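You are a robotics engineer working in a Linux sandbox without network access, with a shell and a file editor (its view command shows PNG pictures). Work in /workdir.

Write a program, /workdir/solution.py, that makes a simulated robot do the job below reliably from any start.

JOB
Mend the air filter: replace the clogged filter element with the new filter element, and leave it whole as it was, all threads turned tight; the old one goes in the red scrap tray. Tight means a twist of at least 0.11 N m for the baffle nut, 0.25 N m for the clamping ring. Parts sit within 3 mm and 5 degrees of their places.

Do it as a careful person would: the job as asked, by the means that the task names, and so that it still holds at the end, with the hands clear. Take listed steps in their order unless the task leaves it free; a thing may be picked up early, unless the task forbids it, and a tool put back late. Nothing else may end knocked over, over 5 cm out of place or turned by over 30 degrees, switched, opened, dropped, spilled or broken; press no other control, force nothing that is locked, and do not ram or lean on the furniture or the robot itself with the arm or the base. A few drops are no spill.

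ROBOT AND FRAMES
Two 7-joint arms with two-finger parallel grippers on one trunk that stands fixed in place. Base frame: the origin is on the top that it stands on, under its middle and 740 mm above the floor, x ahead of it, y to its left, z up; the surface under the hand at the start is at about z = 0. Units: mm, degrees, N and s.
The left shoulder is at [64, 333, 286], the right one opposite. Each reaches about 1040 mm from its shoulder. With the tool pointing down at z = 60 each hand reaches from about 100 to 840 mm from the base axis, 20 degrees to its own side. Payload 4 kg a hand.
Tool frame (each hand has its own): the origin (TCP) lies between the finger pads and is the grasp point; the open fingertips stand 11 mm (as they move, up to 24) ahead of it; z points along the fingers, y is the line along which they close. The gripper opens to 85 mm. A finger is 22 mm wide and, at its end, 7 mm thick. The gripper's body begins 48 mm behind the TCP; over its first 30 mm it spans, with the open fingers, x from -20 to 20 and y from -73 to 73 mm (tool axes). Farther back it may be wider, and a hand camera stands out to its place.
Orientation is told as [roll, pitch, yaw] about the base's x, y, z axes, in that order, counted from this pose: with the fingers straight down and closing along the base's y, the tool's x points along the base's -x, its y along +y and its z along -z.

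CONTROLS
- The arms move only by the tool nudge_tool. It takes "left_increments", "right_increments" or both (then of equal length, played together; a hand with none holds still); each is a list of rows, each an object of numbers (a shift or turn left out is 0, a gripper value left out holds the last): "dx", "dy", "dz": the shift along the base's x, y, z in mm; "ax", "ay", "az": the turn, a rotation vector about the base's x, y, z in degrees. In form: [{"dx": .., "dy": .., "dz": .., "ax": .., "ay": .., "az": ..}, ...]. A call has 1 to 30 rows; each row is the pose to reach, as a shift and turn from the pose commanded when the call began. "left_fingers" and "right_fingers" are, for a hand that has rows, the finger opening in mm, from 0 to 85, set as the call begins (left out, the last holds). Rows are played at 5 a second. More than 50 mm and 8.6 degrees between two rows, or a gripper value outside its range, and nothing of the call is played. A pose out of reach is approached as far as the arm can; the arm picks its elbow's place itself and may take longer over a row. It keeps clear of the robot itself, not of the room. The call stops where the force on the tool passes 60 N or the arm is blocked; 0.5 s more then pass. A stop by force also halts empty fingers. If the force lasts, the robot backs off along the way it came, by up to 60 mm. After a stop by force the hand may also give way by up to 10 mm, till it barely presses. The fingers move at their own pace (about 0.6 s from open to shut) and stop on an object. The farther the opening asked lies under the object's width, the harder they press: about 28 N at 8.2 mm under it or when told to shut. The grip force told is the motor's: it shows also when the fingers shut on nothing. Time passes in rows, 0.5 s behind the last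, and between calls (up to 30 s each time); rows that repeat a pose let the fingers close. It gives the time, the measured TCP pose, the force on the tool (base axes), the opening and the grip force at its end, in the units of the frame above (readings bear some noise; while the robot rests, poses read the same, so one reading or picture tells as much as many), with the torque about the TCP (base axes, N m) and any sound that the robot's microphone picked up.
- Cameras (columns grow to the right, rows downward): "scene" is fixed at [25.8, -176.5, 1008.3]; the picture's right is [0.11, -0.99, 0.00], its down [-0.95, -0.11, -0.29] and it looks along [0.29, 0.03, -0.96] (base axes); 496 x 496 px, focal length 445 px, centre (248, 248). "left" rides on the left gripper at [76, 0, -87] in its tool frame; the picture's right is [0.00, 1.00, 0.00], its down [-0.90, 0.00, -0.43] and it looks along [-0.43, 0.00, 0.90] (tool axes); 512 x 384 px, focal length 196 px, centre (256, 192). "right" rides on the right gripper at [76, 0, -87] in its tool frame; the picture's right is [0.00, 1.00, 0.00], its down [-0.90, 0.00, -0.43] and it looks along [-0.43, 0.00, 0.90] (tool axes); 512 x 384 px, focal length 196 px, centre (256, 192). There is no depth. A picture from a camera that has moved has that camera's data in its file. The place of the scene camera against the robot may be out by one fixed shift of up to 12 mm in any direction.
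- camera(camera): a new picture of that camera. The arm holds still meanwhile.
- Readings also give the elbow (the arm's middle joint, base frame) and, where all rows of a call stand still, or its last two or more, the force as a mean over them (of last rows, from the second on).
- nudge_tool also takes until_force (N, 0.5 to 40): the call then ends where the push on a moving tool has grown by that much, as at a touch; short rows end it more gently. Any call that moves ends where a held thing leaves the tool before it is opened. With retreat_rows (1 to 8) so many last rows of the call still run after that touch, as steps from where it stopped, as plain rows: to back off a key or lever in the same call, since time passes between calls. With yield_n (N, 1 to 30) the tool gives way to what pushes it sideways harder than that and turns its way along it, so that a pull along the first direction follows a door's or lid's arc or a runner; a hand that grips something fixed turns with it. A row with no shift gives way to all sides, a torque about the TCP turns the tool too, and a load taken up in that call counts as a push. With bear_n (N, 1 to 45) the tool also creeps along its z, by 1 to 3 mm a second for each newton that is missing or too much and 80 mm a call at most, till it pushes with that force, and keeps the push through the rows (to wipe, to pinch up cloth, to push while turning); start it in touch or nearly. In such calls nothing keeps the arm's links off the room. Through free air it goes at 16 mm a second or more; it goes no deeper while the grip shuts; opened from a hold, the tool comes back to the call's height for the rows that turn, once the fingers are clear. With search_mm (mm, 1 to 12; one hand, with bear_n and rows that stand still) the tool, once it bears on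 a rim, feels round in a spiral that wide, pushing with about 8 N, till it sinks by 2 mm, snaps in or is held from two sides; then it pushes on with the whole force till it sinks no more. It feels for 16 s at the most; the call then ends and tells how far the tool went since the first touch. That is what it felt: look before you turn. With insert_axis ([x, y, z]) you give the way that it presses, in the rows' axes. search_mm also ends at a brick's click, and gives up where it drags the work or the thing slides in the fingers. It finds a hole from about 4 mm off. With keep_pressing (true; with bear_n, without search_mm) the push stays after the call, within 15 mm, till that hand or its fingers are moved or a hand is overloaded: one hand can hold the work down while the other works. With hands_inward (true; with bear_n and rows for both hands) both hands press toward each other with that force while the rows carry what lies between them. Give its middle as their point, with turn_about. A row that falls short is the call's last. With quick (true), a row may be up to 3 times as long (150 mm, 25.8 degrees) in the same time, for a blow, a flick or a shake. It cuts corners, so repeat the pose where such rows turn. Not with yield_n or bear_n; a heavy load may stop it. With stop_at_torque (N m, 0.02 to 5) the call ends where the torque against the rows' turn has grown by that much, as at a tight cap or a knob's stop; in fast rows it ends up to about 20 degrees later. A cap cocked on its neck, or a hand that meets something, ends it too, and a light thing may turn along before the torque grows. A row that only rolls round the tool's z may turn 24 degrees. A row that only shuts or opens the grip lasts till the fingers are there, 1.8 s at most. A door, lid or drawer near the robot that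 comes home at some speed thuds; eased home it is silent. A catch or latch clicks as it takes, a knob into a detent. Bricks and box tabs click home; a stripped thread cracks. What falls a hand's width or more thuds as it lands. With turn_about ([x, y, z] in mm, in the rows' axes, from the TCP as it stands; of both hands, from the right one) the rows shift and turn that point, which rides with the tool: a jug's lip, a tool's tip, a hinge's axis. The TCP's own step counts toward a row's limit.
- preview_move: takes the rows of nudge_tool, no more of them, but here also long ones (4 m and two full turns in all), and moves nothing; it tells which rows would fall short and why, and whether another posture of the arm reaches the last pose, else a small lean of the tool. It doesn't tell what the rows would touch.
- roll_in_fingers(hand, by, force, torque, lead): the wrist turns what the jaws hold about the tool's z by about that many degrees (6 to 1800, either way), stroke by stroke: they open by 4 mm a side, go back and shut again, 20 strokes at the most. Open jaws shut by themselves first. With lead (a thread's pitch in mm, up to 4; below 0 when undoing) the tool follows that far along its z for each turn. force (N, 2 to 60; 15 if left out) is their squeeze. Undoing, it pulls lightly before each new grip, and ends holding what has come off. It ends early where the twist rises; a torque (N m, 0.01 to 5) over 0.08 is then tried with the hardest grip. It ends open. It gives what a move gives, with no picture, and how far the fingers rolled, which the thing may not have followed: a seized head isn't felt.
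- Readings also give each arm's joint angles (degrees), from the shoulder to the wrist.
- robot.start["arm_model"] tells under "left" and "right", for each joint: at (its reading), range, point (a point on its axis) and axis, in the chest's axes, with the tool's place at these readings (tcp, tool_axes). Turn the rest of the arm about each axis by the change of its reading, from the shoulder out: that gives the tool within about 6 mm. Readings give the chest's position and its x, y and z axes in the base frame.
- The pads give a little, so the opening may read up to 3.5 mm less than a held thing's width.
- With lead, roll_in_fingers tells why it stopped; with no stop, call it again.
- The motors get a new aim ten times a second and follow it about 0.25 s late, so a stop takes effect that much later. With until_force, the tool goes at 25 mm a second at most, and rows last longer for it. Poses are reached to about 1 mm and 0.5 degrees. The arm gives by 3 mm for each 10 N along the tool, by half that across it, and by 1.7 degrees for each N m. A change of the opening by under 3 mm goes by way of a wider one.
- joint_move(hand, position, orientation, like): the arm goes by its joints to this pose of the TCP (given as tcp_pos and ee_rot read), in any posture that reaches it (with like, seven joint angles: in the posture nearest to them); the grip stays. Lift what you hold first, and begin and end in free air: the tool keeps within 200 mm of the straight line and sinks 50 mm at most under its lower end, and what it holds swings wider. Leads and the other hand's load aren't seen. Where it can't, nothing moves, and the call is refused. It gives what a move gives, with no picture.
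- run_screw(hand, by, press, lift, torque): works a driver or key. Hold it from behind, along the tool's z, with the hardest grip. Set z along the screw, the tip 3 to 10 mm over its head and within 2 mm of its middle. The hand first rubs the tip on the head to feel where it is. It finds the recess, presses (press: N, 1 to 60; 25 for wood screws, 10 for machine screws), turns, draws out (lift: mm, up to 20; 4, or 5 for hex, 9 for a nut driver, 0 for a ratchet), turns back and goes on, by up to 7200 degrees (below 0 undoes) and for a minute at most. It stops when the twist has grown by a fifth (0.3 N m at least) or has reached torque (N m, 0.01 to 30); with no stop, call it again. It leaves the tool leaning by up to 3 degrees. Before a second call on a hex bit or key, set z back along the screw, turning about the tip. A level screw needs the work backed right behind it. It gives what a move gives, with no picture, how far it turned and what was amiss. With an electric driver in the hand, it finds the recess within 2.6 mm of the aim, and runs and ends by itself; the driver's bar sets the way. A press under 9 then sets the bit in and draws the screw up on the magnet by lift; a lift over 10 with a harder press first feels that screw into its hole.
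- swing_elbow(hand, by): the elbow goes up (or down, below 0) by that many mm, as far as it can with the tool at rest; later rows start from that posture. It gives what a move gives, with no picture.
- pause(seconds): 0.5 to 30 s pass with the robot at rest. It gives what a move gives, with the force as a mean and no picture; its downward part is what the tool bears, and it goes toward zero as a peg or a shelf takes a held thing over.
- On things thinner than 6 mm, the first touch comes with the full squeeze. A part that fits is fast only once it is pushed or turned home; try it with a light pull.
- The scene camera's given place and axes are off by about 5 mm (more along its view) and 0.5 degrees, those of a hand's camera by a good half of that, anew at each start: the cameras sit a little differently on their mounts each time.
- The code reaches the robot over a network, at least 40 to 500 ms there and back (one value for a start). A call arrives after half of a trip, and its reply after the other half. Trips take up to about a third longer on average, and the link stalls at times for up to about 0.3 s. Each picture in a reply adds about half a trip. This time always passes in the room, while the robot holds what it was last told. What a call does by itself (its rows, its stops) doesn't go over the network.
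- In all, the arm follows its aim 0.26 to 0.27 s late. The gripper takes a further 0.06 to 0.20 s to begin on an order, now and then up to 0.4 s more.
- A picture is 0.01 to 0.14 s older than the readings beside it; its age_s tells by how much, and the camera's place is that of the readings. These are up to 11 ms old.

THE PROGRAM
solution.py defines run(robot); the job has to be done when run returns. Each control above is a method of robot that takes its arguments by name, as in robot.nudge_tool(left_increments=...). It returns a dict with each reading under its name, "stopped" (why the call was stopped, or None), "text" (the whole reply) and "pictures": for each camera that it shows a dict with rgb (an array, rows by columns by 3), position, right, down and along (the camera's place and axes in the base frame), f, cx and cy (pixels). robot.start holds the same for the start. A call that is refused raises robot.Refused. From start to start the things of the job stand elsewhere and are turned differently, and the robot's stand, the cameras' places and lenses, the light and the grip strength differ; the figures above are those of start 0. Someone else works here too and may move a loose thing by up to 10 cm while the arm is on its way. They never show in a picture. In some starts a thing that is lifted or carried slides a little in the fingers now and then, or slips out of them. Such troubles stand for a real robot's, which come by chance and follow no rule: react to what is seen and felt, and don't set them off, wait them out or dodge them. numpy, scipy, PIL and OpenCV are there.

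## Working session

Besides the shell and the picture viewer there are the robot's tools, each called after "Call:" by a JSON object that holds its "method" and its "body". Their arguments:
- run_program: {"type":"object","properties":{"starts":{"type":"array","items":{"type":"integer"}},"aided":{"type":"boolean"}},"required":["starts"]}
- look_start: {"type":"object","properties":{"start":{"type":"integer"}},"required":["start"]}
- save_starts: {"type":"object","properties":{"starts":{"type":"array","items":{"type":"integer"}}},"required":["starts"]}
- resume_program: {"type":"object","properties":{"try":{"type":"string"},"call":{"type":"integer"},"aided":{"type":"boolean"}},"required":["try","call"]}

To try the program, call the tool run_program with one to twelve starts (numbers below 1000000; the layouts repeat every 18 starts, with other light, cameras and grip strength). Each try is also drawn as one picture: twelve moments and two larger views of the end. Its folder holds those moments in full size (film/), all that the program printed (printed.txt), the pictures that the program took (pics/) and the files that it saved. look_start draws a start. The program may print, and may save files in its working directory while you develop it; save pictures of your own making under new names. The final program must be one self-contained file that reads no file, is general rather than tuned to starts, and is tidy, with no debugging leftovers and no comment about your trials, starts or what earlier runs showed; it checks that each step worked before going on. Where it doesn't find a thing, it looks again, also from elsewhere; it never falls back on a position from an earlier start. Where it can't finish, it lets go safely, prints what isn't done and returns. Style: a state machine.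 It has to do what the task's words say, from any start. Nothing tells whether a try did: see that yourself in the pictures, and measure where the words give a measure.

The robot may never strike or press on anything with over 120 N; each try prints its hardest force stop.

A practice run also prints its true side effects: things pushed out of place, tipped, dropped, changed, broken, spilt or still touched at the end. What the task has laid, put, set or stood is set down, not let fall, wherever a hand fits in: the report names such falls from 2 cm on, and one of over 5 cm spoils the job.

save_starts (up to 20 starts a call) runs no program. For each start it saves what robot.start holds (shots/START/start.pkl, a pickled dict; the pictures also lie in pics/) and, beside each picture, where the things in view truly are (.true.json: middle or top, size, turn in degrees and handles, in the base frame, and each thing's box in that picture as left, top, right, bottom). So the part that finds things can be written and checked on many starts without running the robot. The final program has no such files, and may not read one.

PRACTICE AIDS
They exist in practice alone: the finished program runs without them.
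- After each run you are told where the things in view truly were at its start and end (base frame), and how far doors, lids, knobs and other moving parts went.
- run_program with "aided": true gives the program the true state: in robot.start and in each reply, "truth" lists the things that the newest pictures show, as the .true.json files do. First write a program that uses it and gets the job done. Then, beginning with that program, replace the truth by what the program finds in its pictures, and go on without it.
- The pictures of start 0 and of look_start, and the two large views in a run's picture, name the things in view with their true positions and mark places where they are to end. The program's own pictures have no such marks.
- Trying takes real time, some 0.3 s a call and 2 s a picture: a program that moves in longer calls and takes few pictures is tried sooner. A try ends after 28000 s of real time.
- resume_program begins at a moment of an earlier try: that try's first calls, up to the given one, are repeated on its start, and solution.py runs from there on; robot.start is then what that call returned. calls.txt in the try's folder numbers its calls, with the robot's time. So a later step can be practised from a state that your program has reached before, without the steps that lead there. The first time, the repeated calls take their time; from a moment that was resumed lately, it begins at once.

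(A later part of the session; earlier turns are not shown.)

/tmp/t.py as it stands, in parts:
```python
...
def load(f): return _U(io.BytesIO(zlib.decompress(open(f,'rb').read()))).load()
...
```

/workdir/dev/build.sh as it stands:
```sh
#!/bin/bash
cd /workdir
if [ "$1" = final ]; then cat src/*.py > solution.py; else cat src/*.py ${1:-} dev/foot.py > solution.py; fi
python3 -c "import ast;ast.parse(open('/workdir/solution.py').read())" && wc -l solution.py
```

Call:
{"method": "run_program", "body": {"starts": [400,401,402,403,404,405,406,407,408,409,410,412], "aided": false}}

```text
start 400: the program ran to its end; ended at 923 s after 407 calls; force stops 0; side effects: none; picture: runs/039_start400/film.png
truly, at the start (base frame, mm): new filter element middle [267.0, -163.0, 16.0], turned 8.0 degrees; filter bowl middle [200.0, -250.0, 111.0], turned -90.0 degrees; bowl guard middle [200.0, -250.0, 97.0], turned -90.0 degrees; baffle nut middle [200.0, -250.0, 106.0], turned -90.0 degrees; clamping ring middle [200.0, -250.0, 68.0], turned -90.0 degrees; red scrap tray top [260.0, -385.0, 4.0], turned -90.0 degrees; leaflet middle [533.0, -253.0, 133.0], turned -91.0 degrees; scrap tray middle [260.0, -385.0, 13.0], turned -90.0 degrees
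truly, at the end (base frame, mm): filter bowl middle [201.0, -250.0, 111.0], turned -90.0 degrees; bowl guard middle [201.0, -250.0, 97.0], turned -91.0 degrees; baffle nut middle [200.0, -250.0, 106.0], turned 68.0 degrees; clamping ring middle [200.0, -250.0, 68.0], turned -73.0 degrees; clogged filter element middle [261.0, -384.0, 20.0], turned 17.0 degrees; red scrap tray top [260.0, -385.0, 4.0], turned -90.0 degrees; blue tube plug middle [189.0, -53.0, 7.0], turned -90.0 degrees; black tube plug middle [137.0, -41.0, 7.0], turned -90.0 degrees; blue tube plug middle [85.0, -51.0, 7.0], turned -90.0 degrees; scrap tray middle [260.0, -385.0, 13.0], turned -90.0 degrees; leaflet middle [533.0, -253.0, 133.0], turned -91.0 degrees
undo_ring: it found no way there; nothing moved
Turned with 0.20 N m; 0.11 N m is tight.
Turned with 0.48 N m; 0.25 N m is tight.
The filter is mended.

start 401: the program ran to its end; ended at 802 s after 397 calls; force stops 0; side effects: none; picture: runs/039_start401/film.png
truly, at the start (base frame, mm): new filter element middle [346.0, -195.0, 16.0], turned -116.0 degrees; filter bowl middle [200.0, -250.0, 111.0], turned -90.0 degrees; bowl guard middle [200.0, -250.0, 97.0], turned -90.0 degrees; baffle nut middle [200.0, -250.0, 106.0], turned -90.0 degrees; clamping ring middle [200.0, -250.0, 68.0], turned -90.0 degrees; red scrap tray top [260.0, -385.0, 4.0], turned -90.0 degrees; piping chart middle [544.0, 200.0, 133.0], turned -90.0 degrees; leaflet middle [537.0, -258.0, 133.0], turned -90.0 degrees; scrap tray middle [260.0, -385.0, 13.0], turned -90.0 degrees; black tube plug middle [241.0, -44.0, 7.0], turned -90.0 degrees
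truly, at the end (base frame, mm): filter bowl middle [200.0, -250.0, 111.0], turned -105.0 degrees; bowl guard middle [200.0, -250.0, 97.0], turned -105.0 degrees; baffle nut middle [200.0, -250.0, 106.0], turned 96.0 degrees; clamping ring middle [200.0, -250.0, 68.0], turned -86.0 degrees; clogged filter element middle [261.0, -386.0, 20.0], turned 2.0 degrees; red scrap tray top [260.0, -385.0, 4.0], turned -90.0 degrees; blue tube plug middle [189.0, -53.0, 7.0], turned -90.0 degrees; black tube plug middle [241.0, -44.0, 7.0], turned -90.0 degrees; black tube plug middle [137.0, -41.0, 7.0], turned -90.0 degrees; blue tube plug middle [85.0, -51.0, 7.0], turned -90.0 degrees; scrap tray middle [260.0, -385.0, 13.0], turned -90.0 degrees; leaflet middle [537.0, -258.0, 133.0], turned -90.0 degrees
Turned with 0.22 N m; 0.11 N m is tight.
Turned with 0.58 N m; 0.25 N m is tight.
The filter is mended.

start 402: the program ran to its end; ended at 924 s after 398 calls; force stops 0; side effects: none; picture: runs/039_start402/film.png
truly, at the start (base frame, mm): new filter element middle [95.0, -235.0, 16.0], turned -46.0 degrees; filter bowl middle [200.0, -250.0, 111.0], turned -90.0 degrees; bowl guard middle [200.0, -250.0, 97.0], turned -90.0 degrees; baffle nut middle [200.0, -250.0, 106.0], turned -90.0 degrees; clamping ring middle [200.0, -250.0, 68.0], turned -90.0 degrees; clogged filter element middle [200.0, -250.0, 80.0], turned -90.0 degrees; red scrap tray top [260.0, -385.0, 4.0], turned -90.0 degrees; piping chart middle [544.0, 200.0, 133.0], turned -90.0 degrees; leaflet middle [530.0, -258.0, 133.0], turned -89.0 degrees; black tube plug middle [241.0, -44.0, 7.0], turned -90.0 degrees; scrap tray middle [260.0, -385.0, 13.0], turned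 -90.0 degrees
truly, at the end (base frame, mm): filter bowl middle [200.0, -249.0, 111.0], turned -94.0 degrees; bowl guard middle [200.0, -249.0, 97.0], turned -94.0 degrees; baffle nut middle [200.0, -250.0, 106.0], turned 9.0 degrees; clamping ring middle [200.0, -250.0, 68.0], turned -63.0 degrees; clogged filter element middle [261.0, -387.0, 20.0], turned 17.0 degrees; red scrap tray top [260.0, -385.0, 4.0], turned -90.0 degrees; blue tube plug middle [189.0, -53.0, 7.0], turned -90.0 degrees; black tube plug middle [241.0, -44.0, 7.0], turned -90.0 degrees; black tube plug middle [137.0, -41.0, 7.0], turned -90.0 degrees; blue tube plug middle [85.0, -51.0, 7.0], turned -90.0 degrees; scrap tray middle [260.0, -385.0, 13.0], turned -90.0 degrees; leaflet middle [530.0, -258.0, 133.0], turned -89.0 degrees
Turned with 0.22 N m; 0.11 N m is tight.
Turned with 0.61 N m; 0.25 N m is tight.
The filter is mended.

start 403: the program ran to its end; ended at 1052 s after 493 calls; force stops 0; side effects: none; picture: runs/039_start403/film.png
truly, at the start (base frame, mm): new filter element middle [299.0, -283.0, 16.0], turned 77.0 degrees; filter bowl middle [200.0, -300.0, 111.0], turned -90.0 degrees; bowl guard middle [200.0, -300.0, 97.0], turned -90.0 degrees; baffle nut middle [200.0, -300.0, 106.0], turned -90.0 degrees; clamping ring middle [200.0, -300.0, 68.0], turned -90.0 degrees; clogged filter element middle [200.0, -300.0, 80.0], turned -90.0 degrees; red scrap tray top [260.0, -435.0, 4.0], turned -90.0 degrees; leaflet middle [527.0, -299.0, 133.0], turned -89.0 degrees; scrap tray middle [260.0, -435.0, 13.0], turned -90.0 degrees; piping chart middle [544.0, 150.0, 133.0], turned -90.0 degrees; black tube plug middle [241.0, -94.0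, 7.0], turned -90.0 degrees
truly, at the end (base frame, mm): filter bowl middle [200.0, -300.0, 111.0], turned -24.0 degrees; bowl guard middle [200.0, -300.0, 97.0], turned -24.0 degrees; baffle nut middle [200.0, -300.0, 106.0], turned -21.0 degrees; clamping ring middle [200.0, -300.0, 68.0], turned 3.0 degrees; clogged filter element middle [260.0, -435.0, 20.0], turned -42.0 degrees; red scrap tray top [260.0, -435.0, 4.0], turned -90.0 degrees; blue tube plug middle [189.0, -103.0, 7.0], turned -90.0 degrees; black tube plug middle [241.0, -94.0, 7.0], turned -90.0 degrees; black tube plug middle [137.0, -91.0, 7.0], turned -90.0 degrees; blue tube plug middle [85.0, -101.0, 7.0], turned -90.0 degrees; scrap tray middle [260.0, -435.0, 13.0], turned -90.0 degrees; leaflet middle [527.0, -299.0, 133.0], turned -89.0 degrees
Turned with 0.20 N m; 0.11 N m is tight.
fit_stack: stopped in row 9 (left hand): the held thing left the tool; the commanded pose is now the measured one
retrieve: the fingers did not close on the bowl with its guard and ring
Turned with 0.55 N m; 0.25 N m is tight.
The filter is mended.

start 404: the program ran to its end; ended at 867 s after 400 calls; force stops 0; side effects: none; picture: runs/039_start404/film.png
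truly, at the start (base frame, mm): new filter element middle [239.0, -307.0, 16.0], turned 140.0 degrees; filter bowl middle [200.0, -200.0, 111.0], turned -90.0 degrees; bowl guard middle [200.0, -200.0, 97.0], turned -90.0 degrees; baffle nut middle [200.0, -200.0, 106.0], turned -90.0 degrees; clamping ring middle [200.0, -200.0, 68.0], turned -90.0 degrees; clogged filter element middle [200.0, -200.0, 80.0], turned -90.0 degrees; red scrap tray top [309.0, -193.0, 4.0], turned -27.0 degrees; leaflet middle [515.0, -194.0, 133.0], turned -91.0 degrees; scrap tray middle [309.0, -193.0, 13.0], turned -27.0 degrees; piping chart middle [544.0, 250.0, 133.0], turned -90.0 degrees
truly, at the end (base frame, mm): filter bowl middle [200.0, -201.0, 111.0], turned -120.0 degrees; bowl guard middle [200.0, -201.0, 97.0], turned -120.0 degrees; baffle nut middle [200.0, -200.0, 106.0], turned 1.0 degrees; clamping ring middle [200.0, -200.0, 68.0], turned -99.0 degrees; clogged filter element middle [310.0, -193.0, 20.0], turned -155.0 degrees; red scrap tray top [309.0, -193.0, 4.0], turned -27.0 degrees; scrap tray middle [309.0, -193.0, 13.0], turned -27.0 degrees; blue tube plug middle [189.0, -3.0, 7.0], turned -90.0 degrees; black tube plug middle [137.0, 9.0, 7.0], turned -90.0 degrees; black tube plug middle [241.0, 6.0, 7.0], turned -90.0 degrees; blue tube plug middle [85.0, -1.0, 7.0], turned -90.0 degrees; leaflet middle [515.0, -194.0, 133.0], turned -91.0 degrees
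Turned with 0.22 N m; 0.11 N m is tight.
Turned with 0.51 N m; 0.25 N m is tight.
The filter is mended.

start 405: the program ran to its end; ended at 811 s after 384 calls; force stops 0; side effects: none; picture: runs/039_start405/film.png
truly, at the start (base frame, mm): new filter element middle [344.0, -152.0, 16.0], turned 50.0 degrees; filter bowl middle [200.0, -250.0, 111.0], turned -90.0 degrees; bowl guard middle [200.0, -250.0, 97.0], turned -90.0 degrees; baffle nut middle [200.0, -250.0, 106.0], turned -90.0 degrees; clamping ring middle [200.0, -250.0, 68.0], turned -90.0 degrees; clogged filter element middle [200.0, -250.0, 80.0], turned -90.0 degrees; red scrap tray top [260.0, -385.0, 4.0], turned -90.0 degrees; leaflet middle [527.0, -254.0, 133.0], turned -90.0 degrees; piping chart middle [544.0, 200.0, 133.0], turned -90.0 degrees; scrap tray middle [260.0, -385.0, 13.0], turned -90.0 degrees; black tube plug middle [241.0, -44.0, 7.0], turned -90.0 degrees
truly, at the end (base frame, mm): filter bowl middle [200.0, -250.0, 111.0], turned -135.0 degrees; bowl guard middle [200.0, -250.0, 97.0], turned -136.0 degrees; baffle nut middle [200.0, -250.0, 106.0], turned 103.0 degrees; clamping ring middle [200.0, -250.0, 68.0], turned -101.0 degrees; clogged filter element middle [261.0, -387.0, 20.0], turned 17.0 degrees; red scrap tray top [260.0, -385.0, 4.0], turned -90.0 degrees; blue tube plug middle [189.0, -53.0, 7.0], turned -90.0 degrees; black tube plug middle [241.0, -44.0, 7.0], turned -90.0 degrees; black tube plug middle [137.0, -41.0, 7.0], turned -90.0 degrees; blue tube plug middle [85.0, -51.0, 7.0], turned -90.0 degrees; scrap tray middle [260.0, -385.0, 13.0], turned -90.0 degrees; leaflet middle [527.0, -254.0, 133.0],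 turned -90.0 degrees
Turned with 0.22 N m; 0.11 N m is tight.
Turned with 0.56 N m; 0.25 N m is tight.
The filter is mended.

start 406: the program ran to its end; ended at 806 s after 409 calls; force stops 0; side effects: none; picture: runs/039_start406/film.png
truly, at the start (base frame, mm): new filter element middle [74.0, -202.0, 16.0], turned -51.0 degrees; filter bowl middle [200.0, -200.0, 111.0], turned -90.0 degrees; bowl guard middle [200.0, -200.0, 97.0], turned -90.0 degrees; baffle nut middle [200.0, -200.0, 106.0], turned -90.0 degrees; clamping ring middle [200.0, -200.0, 68.0], turned -90.0 degrees; red scrap tray top [260.0, -335.0, 4.0], turned -90.0 degrees; leaflet middle [529.0, -195.0, 133.0], turned -90.0 degrees; black tube plug middle [241.0, 6.0, 7.0], turned -90.0 degrees; blue tube plug middle [189.0, -3.0, 7.0], turned -90.0 degrees; piping chart middle [544.0, 250.0, 133.0], turned -90.0 degrees; scrap tray middle [260.0, -335.0, 13.0], turned -90.0 degrees
truly, at the end (base frame, mm): filter bowl middle [200.0, -200.0, 111.0], turned -90.0 degrees; bowl guard middle [200.0, -200.0, 97.0], turned -91.0 degrees; baffle nut middle [200.0, -200.0, 106.0], turned -23.0 degrees; clamping ring middle [200.0, -200.0, 68.0], turned -76.0 degrees; clogged filter element middle [260.0, -335.0, 20.0], turned 2.0 degrees; red scrap tray top [260.0, -335.0, 4.0], turned -90.0 degrees; blue tube plug middle [189.0, -3.0, 7.0], turned -90.0 degrees; black tube plug middle [241.0, 6.0, 7.0], turned -90.0 degrees; black tube plug middle [137.0, 9.0, 7.0], turned -90.0 degrees; blue tube plug middle [85.0, -1.0, 7.0], turned -90.0 degrees; scrap tray middle [260.0, -335.0, 13.0], turned -90.0 degrees; leaflet middle [529.0, -195.0, 133.0],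 turned -90.0 degrees
Turned with 0.21 N m; 0.11 N m is tight.
Turned with 0.48 N m; 0.25 N m is tight.
The filter is mended.

start 407: the program ran to its end; ended at 825 s after 392 calls; force stops 0; side effects: none; picture: runs/039_start407/film.png
truly, at the start (base frame, mm): new filter element middle [244.0, -170.0, 16.0], turned 180.0 degrees; filter bowl middle [200.0, -300.0, 111.0], turned -90.0 degrees; bowl guard middle [200.0, -300.0, 97.0], turned -90.0 degrees; baffle nut middle [200.0, -300.0, 106.0], turned -90.0 degrees; clamping ring middle [200.0, -300.0, 68.0], turned -90.0 degrees; red scrap tray top [260.0, -435.0, 4.0], turned -90.0 degrees; piping chart middle [544.0, 150.0, 133.0], turned -90.0 degrees; leaflet middle [514.0, -307.0, 133.0], turned -90.0 degrees; scrap tray middle [260.0, -435.0, 13.0], turned -90.0 degrees; black tube plug middle [241.0, -94.0, 7.0], turned -90.0 degrees
truly, at the end (base frame, mm): filter bowl middle [199.0, -300.0, 111.0], turned -90.0 degrees; bowl guard middle [199.0, -300.0, 97.0], turned -90.0 degrees; baffle nut middle [200.0, -300.0, 106.0], turned 81.0 degrees; clamping ring middle [200.0, -300.0, 68.0], turned -61.0 degrees; clogged filter element middle [259.0, -435.0, 20.0], turned -58.0 degrees; red scrap tray top [260.0, -435.0, 4.0], turned -90.0 degrees; blue tube plug middle [189.0, -103.0, 7.0], turned -90.0 degrees; black tube plug middle [241.0, -94.0, 7.0], turned -90.0 degrees; black tube plug middle [137.0, -91.0, 7.0], turned -90.0 degrees; blue tube plug middle [85.0, -101.0, 7.0], turned -90.0 degrees; scrap tray middle [260.0, -435.0, 13.0], turned -90.0 degrees; leaflet middle [514.0, -307.0, 133.0], turned -90.0 degrees
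Turned with 0.20 N m; 0.11 N m is tight.
Turned with 0.60 N m; 0.25 N m is tight.
The filter is mended.

start 408: the program ran to its end; ended at 884 s after 422 calls; force stops 0; side effects: none; picture: runs/039_start408/film.png
truly, at the start (base frame, mm): new filter element middle [293.0, -229.0, 16.0], turned 10.0 degrees; filter bowl middle [200.0, -250.0, 111.0], turned -90.0 degrees; bowl guard middle [200.0, -250.0, 97.0], turned -90.0 degrees; baffle nut middle [200.0, -250.0, 106.0], turned -90.0 degrees; clamping ring middle [200.0, -250.0, 68.0], turned -90.0 degrees; red scrap tray top [260.0, -385.0, 4.0], turned -90.0 degrees; leaflet middle [529.0, -245.0, 133.0], turned -90.0 degrees; scrap tray middle [260.0, -385.0, 13.0], turned -90.0 degrees
truly, at the end (base frame, mm): filter bowl middle [200.0, -251.0, 111.0], turned -90.0 degrees; bowl guard middle [200.0, -250.0, 97.0], turned -92.0 degrees; baffle nut middle [200.0, -250.0, 106.0], turned -52.0 degrees; clamping ring middle [200.0, -250.0, 68.0], turned -73.0 degrees; clogged filter element middle [262.0, -386.0, 20.0], turned 48.0 degrees; red scrap tray top [260.0, -385.0, 4.0], turned -90.0 degrees; blue tube plug middle [189.0, -53.0, 7.0], turned -90.0 degrees; black tube plug middle [241.0, -44.0, 7.0], turned -90.0 degrees; blue tube plug middle [85.0, -51.0, 7.0], turned -90.0 degrees; scrap tray middle [260.0, -385.0, 13.0], turned -90.0 degrees; leaflet middle [529.0, -245.0, 133.0], turned -90.0 degrees
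start_nut: stopped in row 18 (left hand): the held thing left the tool; the commanded pose is now the measured one
Turned with 0.20 N m; 0.11 N m is tight.
Turned with 0.49 N m; 0.25 N m is tight.
The filter is mended.

start 409: the program ran to its end; ended at 803 s after 415 calls; force stops 0; side effects: none; picture: runs/039_start409/film.png
truly, at the start (base frame, mm): new filter element middle [89.0, -240.0, 16.0], turned 112.0 degrees; filter bowl middle [200.0, -250.0, 111.0], turned -90.0 degrees; bowl guard middle [200.0, -250.0, 97.0], turned -90.0 degrees; baffle nut middle [200.0, -250.0, 106.0], turned -90.0 degrees; clamping ring middle [200.0, -250.0, 68.0], turned -90.0 degrees; red scrap tray top [260.0, -385.0, 4.0], turned -90.0 degrees; leaflet middle [531.0, -240.0, 133.0], turned -90.0 degrees; piping chart middle [544.0, 200.0, 133.0], turned -90.0 degrees; scrap tray middle [260.0, -385.0, 13.0], turned -90.0 degrees; black tube plug middle [241.0, -44.0, 7.0], turned -90.0 degrees
truly, at the end (base frame, mm): filter bowl middle [200.0, -250.0, 111.0], turned -91.0 degrees; bowl guard middle [200.0, -250.0, 97.0], turned -93.0 degrees; baffle nut middle [200.0, -250.0, 106.0], turned -18.0 degrees; clamping ring middle [200.0, -250.0, 68.0], turned -85.0 degrees; clogged filter element middle [260.0, -386.0, 20.0], turned -133.0 degrees; red scrap tray top [260.0, -385.0, 4.0], turned -90.0 degrees; blue tube plug middle [189.0, -53.0, 7.0], turned -90.0 degrees; black tube plug middle [241.0, -44.0, 7.0], turned -90.0 degrees; black tube plug middle [137.0, -41.0, 7.0], turned -90.0 degrees; blue tube plug middle [85.0, -51.0, 7.0], turned -90.0 degrees; scrap tray middle [260.0, -385.0, 13.0], turned -90.0 degrees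; leaflet middle [531.0, -240.0, 133.0], turned -90.0 degrees
Turned with 0.20 N m; 0.11 N m is tight.
Turned with 0.60 N m; 0.25 N m is tight.
The filter is mended.

start 410: the program ran to its end; ended at 914 s after 403 calls; force stops 0; side effects: none; picture: runs/039_start410/film.png
truly, at the start (base frame, mm): new filter element middle [302.0, -162.0, 16.0], turned -140.0 degrees; filter bowl middle [200.0, -300.0, 111.0], turned -90.0 degrees; bowl guard middle [200.0, -300.0, 97.0], turned -90.0 degrees; baffle nut middle [200.0, -300.0, 106.0], turned -90.0 degrees; clamping ring middle [200.0, -300.0, 68.0], turned -90.0 degrees; red scrap tray top [314.0, -280.0, 4.0], turned 0.0 degrees; leaflet middle [524.0, -310.0, 133.0], turned -90.0 degrees; piping chart middle [544.0, 150.0, 133.0], turned -90.0 degrees; scrap tray middle [314.0, -280.0, 13.0], turned 0.0 degrees
truly, at the end (base frame, mm): filter bowl middle [200.0, -300.0, 111.0], turned -30.0 degrees; bowl guard middle [200.0, -300.0, 97.0], turned -30.0 degrees; baffle nut middle [200.0, -300.0, 106.0], turned 68.0 degrees; clamping ring middle [200.0, -300.0, 68.0], turned -6.0 degrees; clogged filter element middle [315.0, -279.0, 20.0], turned -110.0 degrees; red scrap tray top [314.0, -280.0, 4.0], turned 0.0 degrees; scrap tray middle [314.0, -280.0, 13.0], turned 0.0 degrees; blue tube plug middle [189.0, -103.0, 7.0], turned -90.0 degrees; black tube plug middle [241.0, -94.0, 7.0], turned -90.0 degrees; black tube plug middle [137.0, -91.0, 7.0], turned -90.0 degrees; blue tube plug middle [85.0, -101.0, 7.0], turned -90.0 degrees; leaflet middle [524.0, -310.0, 133.0], turned -90.0 degrees
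undo_ring: it found no way there; nothing moved
Turned with 0.21 N m; 0.11 N m is tight.
Turned with 0.63 N m; 0.25 N m is tight.
The filter is mended.

start 412: the program ran to its end; ended at 857 s after 405 calls; force stops 0; side effects: none; picture: runs/039_start412/film.png
truly, at the start (base frame, mm): new filter element middle [306.0, -266.0, 16.0], turned -92.0 degrees; filter bowl middle [200.0, -350.0, 111.0], turned -90.0 degrees; bowl guard middle [200.0, -350.0, 97.0], turned -90.0 degrees; baffle nut middle [200.0, -350.0, 106.0], turned -90.0 degrees; clamping ring middle [200.0, -350.0, 68.0], turned -90.0 degrees; red scrap tray top [260.0, -485.0, 4.0], turned -90.0 degrees; piping chart middle [544.0, 100.0, 133.0], turned -90.0 degrees; leaflet middle [524.0, -349.0, 133.0], turned -91.0 degrees; scrap tray middle [260.0, -485.0, 13.0], turned -90.0 degrees; black tube plug middle [241.0, -144.0, 7.0], turned -90.0 degrees
truly, at the end (base frame, mm): new filter element middle [199.0, -350.0, 80.0], turned -118.0 degrees; filter bowl middle [200.0, -350.0, 111.0], turned -76.0 degrees; bowl guard middle [200.0, -349.0, 97.0], turned -77.0 degrees; baffle nut middle [200.0, -350.0, 106.0], turned 157.0 degrees; clamping ring middle [200.0, -350.0, 68.0], turned -46.0 degrees; clogged filter element middle [262.0, -487.0, 20.0], turned -43.0 degrees; red scrap tray top [260.0, -485.0, 4.0], turned -90.0 degrees; blue tube plug middle [189.0, -153.0, 7.0], turned -90.0 degrees; black tube plug middle [137.0, -141.0, 7.0], turned -90.0 degrees; blue tube plug middle [85.0, -151.0, 7.0], turned -90.0 degrees; scrap tray middle [260.0, -485.0, 13.0], turned -90.0 degrees; leaflet middle [524.0, -349.0, 133.0], turned -91.0 degrees
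Turned with 0.22 N m; 0.11 N m is tight.
Turned with 0.58 N m; 0.25 N m is tight.
The filter is mended.
```

View /workdir/runs/039_start403/film.png

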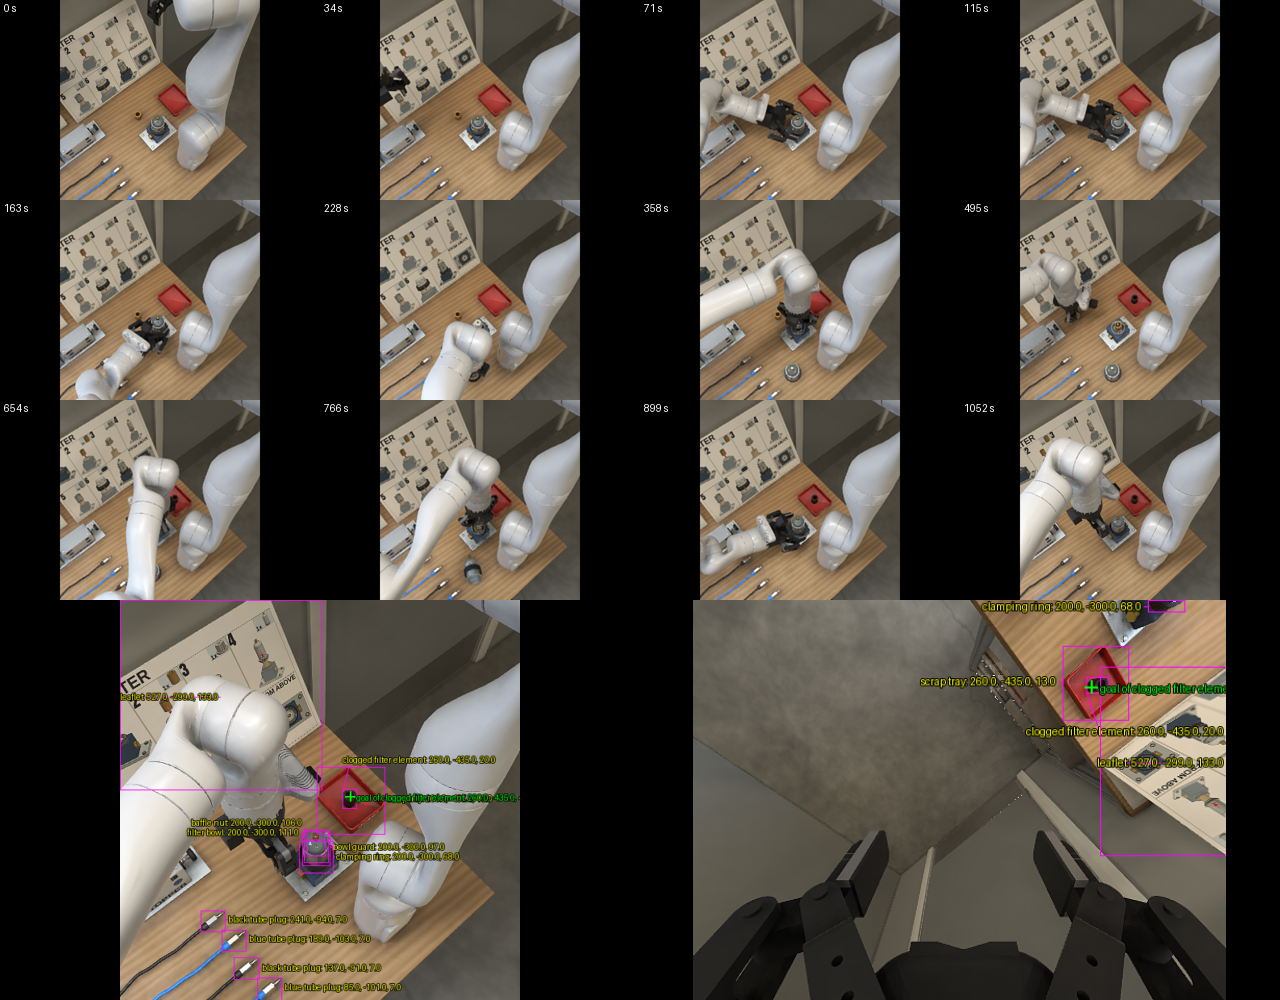

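```bash
cd /workdir; ls runs/039_start403 runs/039_start403/film; ls runs/039_start403/pics | head -80; ls; ls dev; cat start0/pics/000_scene.json | head -30; ls shots | head -40
```

```text
runs/039_start403:
calls.txt
film
film.png
pics
printed.txt
solution.py

runs/039_start403/film:
00_0s.png
01_34s.png
02_71s.png
03_115s.png
04_163s.png
05_228s.png
06_358s.png
07_495s.png
08_654s.png
09_766s.png
10_899s.png
11_1052s.png
000_left.json
000_left.png
000_right.json
000_right.png
000_scene.json
000_scene.png
004_scene.json
004_scene.png
007_left.json
007_left.png
011_left.json
011_left.png
014_left.json
014_left.png
018_left.json
018_left.png
021_left.json
021_left.png
025_left.json
025_left.png
028_left.json
028_left.png
136_left.json
136_left.png
217_left.json
217_left.png
220_left.json
220_left.png
233_left.json
233_left.png
244_left.json
244_left.png
247_left.json
247_left.png
251_left.json
251_left.png
266_left.json
266_left.png
269_left.json
269_left.png
273_left.json
273_left.png
360_left.json
360_left.png
364_left.json
364_left.png
380_left.json
380_left.png
383_left.json
383_left.png
386_left.json
386_left.png
390_left.json
390_left.png
393_left.json
393_left.png
396_left.json
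396_left.png
399_left.json
399_left.png
402_left.json
402_left.png
405_left.json
405_left.png
417_left.json
417_left.png
420_left.json
420_left.png
423_left.json
423_left.png
427_left.json
427_left.png
446_left.json
446_left.png
453_left.json
453_left.png
457_left.json
457_left.png
476_left.json
476_left.png
dev
pics
runs
shots
solution.py
src
start0
base.py
build.sh
e1.py
e10.py
e11.py
e12.py
e2.py
e3.py
e4.py
e5.py
e6.py
e7.py
e8.py
e9.py
ed.py
foot.py
kin.py
lg
lib.py
mont.py
resume.sh
src_025
src_030
stop_old.py
stop_up.py
vis.py
x1.py
x2.py
x3.py
x4.py
x5.py
x6.py
x7.py
x8.py
{"position": [25.8, -176.5, 1008.3], "right": [0.1141, -0.9935, 0.0], "down": [-0.9506, -0.1092, -0.2904], "along": [0.2885, 0.0331, -0.9569], "f": 445.4, "cx": 248.0, "cy": 248.0, "age_s": 0.048}0
1
10
106
11
12
124
13
14
142
15
16
160
17
178
196
2
214
232
250
268
286
3
304
322
34
340
358
376
4
5
52
6
7
70
8
88
9
```

```bash
cd /workdir; cat shots/0/pics/000_scene.true.json 2>/dev/null | head -c 3000 || ls shots/0 shots/0/pics; echo; python3 - <<'E'
from PIL import Image
import glob,json,numpy as np
ims=[]
def crop(f,p,half=70):
    j=json.load(open(f.replace('.png','.json')))
    d=np.array(p)-j['position']
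    z=d@j['along']; u=j['cx']+j['f']*(d@j['right'])/z; v=j['cy']+j['f']*(d@j['down'])/z
    return Image.open(f).crop((int(u-half),int(v-half),int(u+half),int(v+half))).resize((420,420),Image.LANCZOS)
R='runs/039_start403/pics/'
for n in ['014','018','021','025','028','476']:
    ims.append(crop(R+n+'_left.png',[200,-300,100]))
W=Image.new('RGB',(1260,840))
for i,m in enumerate(ims): W.paste(m,(420*(i%3),420*(i//3)))
W.save('/tmp/guard.png')
E
```

```text
{"time_s": 0.0, "things": [{"name": "new filter element", "centre": [288.0, -291.0, 16.0], "size": [26.0, 26.0, 32.0], "yaw": 36.0, "tilt": 0, "foot_top_z": [0.0, 32.0], "box": [304, 270, 318, 284]}, {"name": "filter bowl", "centre": [200.0, -250.0, 111.0], "size": [51.0, 51.0, 102.0], "yaw": -90.0, "tilt": 0, "foot_top_z": [60.0, 162.0], "box": [284, 294, 305, 317]}, {"name": "bowl guard", "centre": [200.0, -250.0, 97.0], "size": [51.0, 51.0, 52.0], "yaw": -90.0, "tilt": 0, "foot_top_z": [71.0, 123.0], "box": [281, 294, 306, 320]}, {"name": "baffle nut", "centre": [200.0, -250.0, 106.0], "size": [31.0, 31.0, 20.0], "yaw": -90.0, "tilt": 0, "foot_top_z": [96.0, 116.0], "box": [286, 299, 301, 313]}, {"name": "clamping ring", "centre": [200.0, -250.0, 68.0], "size": [60.0, 60.0, 19.0], "yaw": -90.0, "tilt": 0, "foot_top_z": [59.0, 78.0], "box": [278, 296, 307, 324]}, {"name": "red scrap tray", "top": [260.0, -385.0, 4.0], "size": [84.0, 104.0], "yaw": -90.0}, {"name": "scrap tray", "centre": [260.0, -385.0, 13.0], "size": [90.0, 110.0, 25.0], "yaw": -90.0, "tilt": 0, "foot_top_z": [0.0, 25.0], "box": [329, 268, 374, 321]}, {"name": "leaflet", "centre": [509.0, -246.0, 133.0], "size": [420.0, 193.0, 265.0], "yaw": -93.0, "tilt": 0, "foot_top_z": [0.0, 265.0], "box": [207, 90, 428, 240]}]}
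```

View /tmp/guard.png

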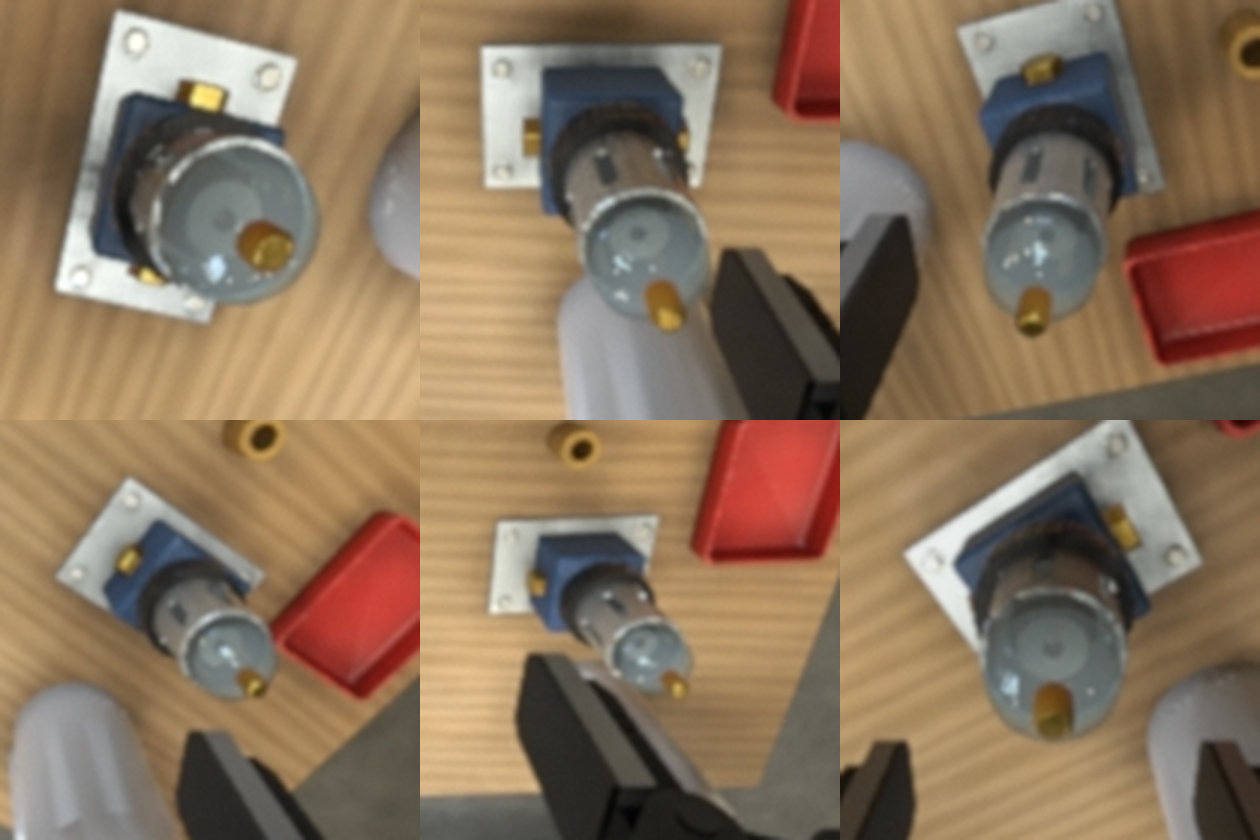

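```bash
cd /workdir; for s in 400 410 401; do echo == $s; sed -n 26,42p runs/039_start$s/calls.txt | cut -c1-260; done; grep -l "found no way" runs/*/printed.txt | tr '\n' ' '; echo; grep -h "found no way" runs/*/printed.txt | sort | uniq -c; ls -d runs/0[23]*| wc -l
```

```text
== 400
26 42.9 s nudge_tool
27 44.0 s nudge_tool
28 45.6 s joint_move
29 46.1 s preview_move
30 47.9 s nudge_tool
31 49.0 s nudge_tool
32 56.2 s joint_move
33 58.1 s nudge_tool
34 59.4 s nudge_tool
35 63.5 s nudge_tool
36 66.8 s nudge_tool
37 68.3 s nudge_tool
38 71.3 s nudge_tool
39 75.2 s nudge_tool
40 76.7 s nudge_tool
41 79.7 s nudge_tool
42 83.4 s nudge_tool
== 410
26 39.3 s nudge_tool
27 40.4 s nudge_tool
28 47.6 s joint_move
29 49.5 s nudge_tool
30 50.8 s nudge_tool
31 54.9 s nudge_tool
32 56.1 s nudge_tool
33 57.4 s nudge_tool
34 60.6 s nudge_tool
35 62.0 s nudge_tool
36 65.0 s nudge_tool
37 69.6 s nudge_tool
38 71.0 s nudge_tool
39 73.8 s nudge_tool
40 78.0 s nudge_tool
41 79.5 s nudge_tool
42 82.2 s nudge_tool
== 401
26 32.6 s nudge_tool
27 33.4 s nudge_tool
28 40.2 s joint_move
29 41.9 s nudge_tool
30 45.7 s nudge_tool
31 48.5 s nudge_tool
32 49.7 s nudge_tool
33 52.4 s nudge_tool
34 55.8 s nudge_tool
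35 56.8 s nudge_tool
36 59.3 s nudge_tool
37 63.0 s nudge_tool
38 64.2 s nudge_tool
39 66.8 s nudge_tool
40 70.1 s nudge_tool
41 71.1 s nudge_tool
42 73.6 s nudge_tool
runs/030_start358/printed.txt runs/038_start82/printed.txt runs/039_start400/printed.txt runs/039_start410/printed.txt 
      3 undo_ring: it found no way there; nothing moved
      1 untwist: it found no way there; nothing moved
137
```

```bash
cd /workdir; cat dev/foot.py; cat dev/lg; cat dev/ed.py; cat dev/resume.sh; cat dev/kin.py | head -60
```

```text
# ---- dev logging
_run = run
RESUME = globals().get('RESUME')
def run(robot):
    import sys, traceback, time, builtins, pickle, io, base64, zlib
    log = open('log.txt', 'w')
    last = {}
    SKIP = ('run', '_nudge', 'play', 'go', '<module>', 'call', '<lambda>', '_run_module_as_main', '_run_code', 'main', 'wrapped', '<genexpr>')
    def f1(v): return str([round(float(a), 1) for a in v]).replace(' ', '')
    class Proxy:
        start = robot.start; Refused = robot.Refused; n = RESUME[2] if RESUME else 0
        def __getattr__(self, name):
            def call(**kw):
                who = [f.name for f in traceback.extract_stack()[:-1] if f.name not in SKIP]
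                who = '>'.join(who[-3:]); Proxy.n += 1
                try: r = getattr(robot, name)(**kw)
                except Exception as e:
                    print(Proxy.n, who, name, 'REFUSED', e, file=log, flush=True); raise
                if name == 'preview_move':
                    if 'short' in r['text']: print(Proxy.n, who, 'preview', r['text'][:150], file=log, flush=True)
                    return r
                ch = []
                for x in r.get('truth', []):
                    if 'centre' in x and any(k in x['name'] for k in ('filter', 'nut', 'ring', 'guard', 'scrap')):
                        v = [int(a) for a in (*x['centre'], x['yaw'], x['tilt'])]
                        if last.get(x['name']) != v: ch.append(x['name'].split()[0][:3] + x['name'].split()[-1][:3] + str(v).replace(' ', '')); last[x['name']] = v
                if name == 'camera':
                    print(Proxy.n, who, 'PIC', *ch, file=log, flush=True); return r
                ex = [l[:90] for l in r['text'].split('\n') if not l.startswith(('left_', 'right', 'chest', 'time_s', 'left joints', ' '))]
                print(Proxy.n, int(r['time_s']), who, f1(r['left_tcp_pos']), f1(r['left_ee_rot']), 'w', r['left_width'], 'F', f1(r['left_force']), 'Tz', r['left_ft_torque'][2], *ch, *ex, file=log, flush=True)
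                return r
            return call
    globals()['print'] = lambda *a, **k: (builtins.print(*a, **k), None if 'file' in k else builtins.print('##', *a, file=log, flush=True))
    globals()['note'] = lambda *a: builtins.print('##', *a, file=log, flush=True)
    proxy = Proxy()
    names = {id(v): k for k, v in globals().items() if isinstance(v, (Shape, type)) and getattr(v, '__module__', Shape.__module__) == Shape.__module__}
    class P(pickle.Pickler):
        def persistent_id(self, o): return 'robot' if o is proxy else names.get(id(o))
    class U(pickle.Unpickler):
        def persistent_load(self, k): return proxy if k == 'robot' else globals()[k]
    def checkpoint(name):
        plain = getattr(Job, name)
        def wrapped(self):
            note('STATE', name, 'after call', Proxy.n)
            keep = self.hand.reply, self.other.reply
            self.hand.reply, self.other.reply = ({k: v for k, v in r.items() if k not in ('pictures', 'truth', 'arm_model')} for r in keep)
            try:
                b = io.BytesIO(); P(b).dump(self); open(f'state_{Proxy.n}_{name}.pkl', 'wb').write(zlib.compress(b.getvalue()))
            except Exception as e: note('no checkpoint', e)
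            self.hand.reply, self.other.reply = keep
            return plain(self)
        wrapped.__name__ = name
        setattr(Job, name, wrapped)
    for name in ('survey', 'undo_ring', 'remove_stack', 'remove_nut', 'retrieve', 'stand_up', 'untwist', 'move_awkward', 'scrap_old', 'fit_new', 'start_nut', 'tighten_nut', 'fit_stack', 'tighten_ring', 'finish', 'recover', 'give_up'):
        if hasattr(Job, name): checkpoint(name)
    for name in ('go_over',):
        def costed(self, part, poses, plain=Worker.go_over):
            pose = plain(self, part, poses); sp = self.space(without=(part,))
            note('take', part.name[:5], 'lean', part.seen.shape.lean, f1(part.seen.at), round(part.seen.yaw), 'score', round(part.seen.score, 2), 'cost', round(sp.crowding(hand_balls(pose, part.opening))), 'of', len(poses)); return pose
        Worker.go_over = costed
    def sighted(self, part, near, looks, plain=Worker.sight):
        ok = plain(self, part, near, looks)
        if part.place == 'astray' or not ok: note('sight', part.name[:5], ok, 'lean', part.seen.shape.lean, f1(part.seen.at), round(part.seen.yaw), round(part.seen.score, 2))
        return ok
    Worker.sight = sighted
    try:
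        if RESUME:
            job = U(io.BytesIO(zlib.decompress(base64.b64decode(RESUME[0])))).load()
            if 'patch_job' in globals(): patch_job(job)
            first = [getattr(job, RESUME[1])]; plain_next = job.next_state
            def once():
                del job.next_state
                return first[0]
            job.next_state = once
            job.run()
        else:
            _run(proxy)
    except Exception:
        note(traceback.format_exc()); raise
#!/bin/bash
# lg RUN [from] [to] : compact log
f=$(ls -d /workdir/runs/$1*/ | head -1)log.txt
awk -v a=${2:-0} -v b=${3:-99999} '{ if ($1+0>0) n=$1+0; if (n>=a && n<=b) print }' $f | cut -c1-${W:-190}
def sub(p,a,b,cnt=1):
    p='/workdir/src/'+p; s=open(p).read(); assert a in s,(p,a); open(p,'w').write(s.replace(a,b,cnt))
def cut(p,a,b,new=''):
    p='/workdir/src/'+p; s=open(p).read(); i=s.index(a); j=s.index(b,i) if b else len(s); open(p,'w').write(s[:i]+new+s[j:])
#!/bin/bash
# resume.sh runs/NNN/state_N_name.pkl [override.py]
cd /workdir
b=$(basename $1 .pkl); n=$(echo $b | cut -d_ -f2); name=$(echo $b | cut -d_ -f3-)
( echo; echo "RESUME = ('$(base64 -w0 $1)', '$name', $n)"; [ -n "$2" ] && cat $2 ) > /tmp/resume_part.py
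dev/build.sh /tmp/resume_part.py; echo "try $(basename $(dirname $1)) call $n"
import numpy as np, pickle
from scipy.spatial.transform import Rotation as Rot
from scipy.optimize import least_squares
d=pickle.load(open('/workdir/shots/0/start.pkl','rb'))
M=d['arm_model']; C=np.array(d['chest position'])
def fk(q,h='left'):
    m=M[h]; R=np.eye(3); t=np.zeros(3); pts=[]
    for a,p,ax,qq in zip(m['at'],m['point'],m['axis'],q):
        p=np.array(p); ax=np.array(ax); ax=ax/np.linalg.norm(ax)
        pts.append(R@p+t+C)
        Ri=Rot.from_rotvec(ax*np.radians(qq-a)).as_matrix()
        t=t+R@(p-Ri@p); R=R@Ri
    return R@np.array(m['tcp'])+t+C, R@np.array(m['tool_axes']).T, np.array(pts)
def ik(p,R,q0,h='left',w=0.02):
    lo,hi=np.array(M[h]['range']).T
    def f(q):
        a,B,_=fk(q,h)
        return np.r_[a-p, Rot.from_matrix(B@R.T).as_rotvec(degrees=True)*5, w*(q-q0)]
    s=least_squares(f,np.clip(q0,lo+1,hi-1),bounds=(lo,hi))
    return s.x, np.linalg.norm(s.fun[:6])
def side(phi,th):
    phi,th=np.radians([phi,th]); u=np.array([np.cos(phi),np.sin(phi),0]); up=np.array([0,0,1.])
    z=-np.sin(th)*u-np.cos(th)*up; x=-np.cos(th)*u+np.sin(th)*up
    return np.c_[x,np.cross(z,x),z]
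if __name__=='__main__':
    np.set_printoptions(precision=0,suppress=True,linewidth=200)
    for y in (-200,-250,-350):
      for th in (65,80):
        print('y',y,'th',th)
        for sg in (1,-1):
            q=np.array([65,25,0,130,0,-45,15.])
            for phi in (range(80,131,15) if sg>0 else range(65,-11,-15)):
                q,e=ik(np.array([200,y,68.]),side(phi,th),q)
                pts=fk(q)[2]
                print('  ',phi,q,round(e,1),'elbow',pts[3],'wrist',pts[5])
```

```bash
cd /workdir; sed -n 366,462p runs/039_start403/calls.txt | awk '{printf "%s:%s:%s  ", $1,$2,substr($4,1,4)} END{print ""}'; python3 - <<'E'
from PIL import Image, ImageDraw
R='runs/039_start403/pics/'
ns=['364','380','383','386','390','393','396','399','402','405','417','420','423','427','446','453']
W=Image.new('RGB',(4*400,4*300))
for i,n in enumerate(ns):
    m=Image.open(R+n+'_left.png').resize((400,300),Image.LANCZOS); ImageDraw.Draw(m).text((4,4),n,fill=(255,255,0))
    W.paste(m,(400*(i%4),300*(i//4)))
W.save('/tmp/m.png')
E
```

```text
366:773.3:came  367:775.4:prev  368:779.2:nudg  369:779.5:came  370:780.4:prev  371:784.2:nudg  372:784.4:came  373:786.5:nudg  374:786.8:prev  375:790.2:nudg  376:790.5:came  377:791.8:nudg  378:793.1:nudg  379:794.3:nudg  380:795.5:nudg  381:798.5:nudg  382:800.5:nudg  383:802.3:nudg  384:804.0:nudg  385:804.5:prev  386:809.8:nudg  387:811.0:nudg  388:813.2:nudg  389:816.3:nudg  390:818.2:nudg  391:820.4:nudg  392:820.8:prev  393:823.2:nudg  394:823.5:came  395:824.8:prev  396:827.9:nudg  397:828.9:nudg  398:833.0:join  399:833.3:prev  400:836.3:nudg  401:836.6:came  402:837.9:nudg  403:838.2:prev  404:840.7:nudg  405:841.0:came  406:842.3:nudg  407:843.5:nudg  408:846.5:nudg  409:847.7:nudg  410:849.5:nudg  411:851.3:nudg  412:853.1:nudg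  413:853.4:prev  414:856.2:nudg  415:857.4:nudg  416:858.6:nudg  417:861.4:nudg  418:864.4:nudg  419:873.5:nudg  420:874.7:nudg  421:876.5:nudg  422:878.7:nudg  423:879.0:came  424:879.5:prev  425:882.4:nudg  426:883.8:nudg  427:890.8:join  428:892.6:nudg  429:893.8:nudg  430:897.7:nudg  431:898.9:nudg  432:901.4:nudg  433:902.8:nudg  434:905.5:nudg  435:909.4:nudg  436:910.8:nudg  437:913.5:nudg  438:917.0:nudg  439:918.4:nudg  440:921.0:nudg  441:924.5:nudg  442:925.9:nudg  443:928.5:nudg  444:931.9:nudg  445:933.1:nudg  446:935.7:nudg  447:939.7:nudg  448:940.9:nudg  449:943.6:nudg  450:947.0:nudg  451:948.4:nudg  452:951.1:nudg  453:954.5:nudg  454:955.7:nudg  455:958.3:nudg  456:961.5:nudg  457:963.0:nudg  458:965.6:nudg  459:969.0:nudg  460:970.4:nudg  461:973.0:nudg  462:976.2:nudg  
```

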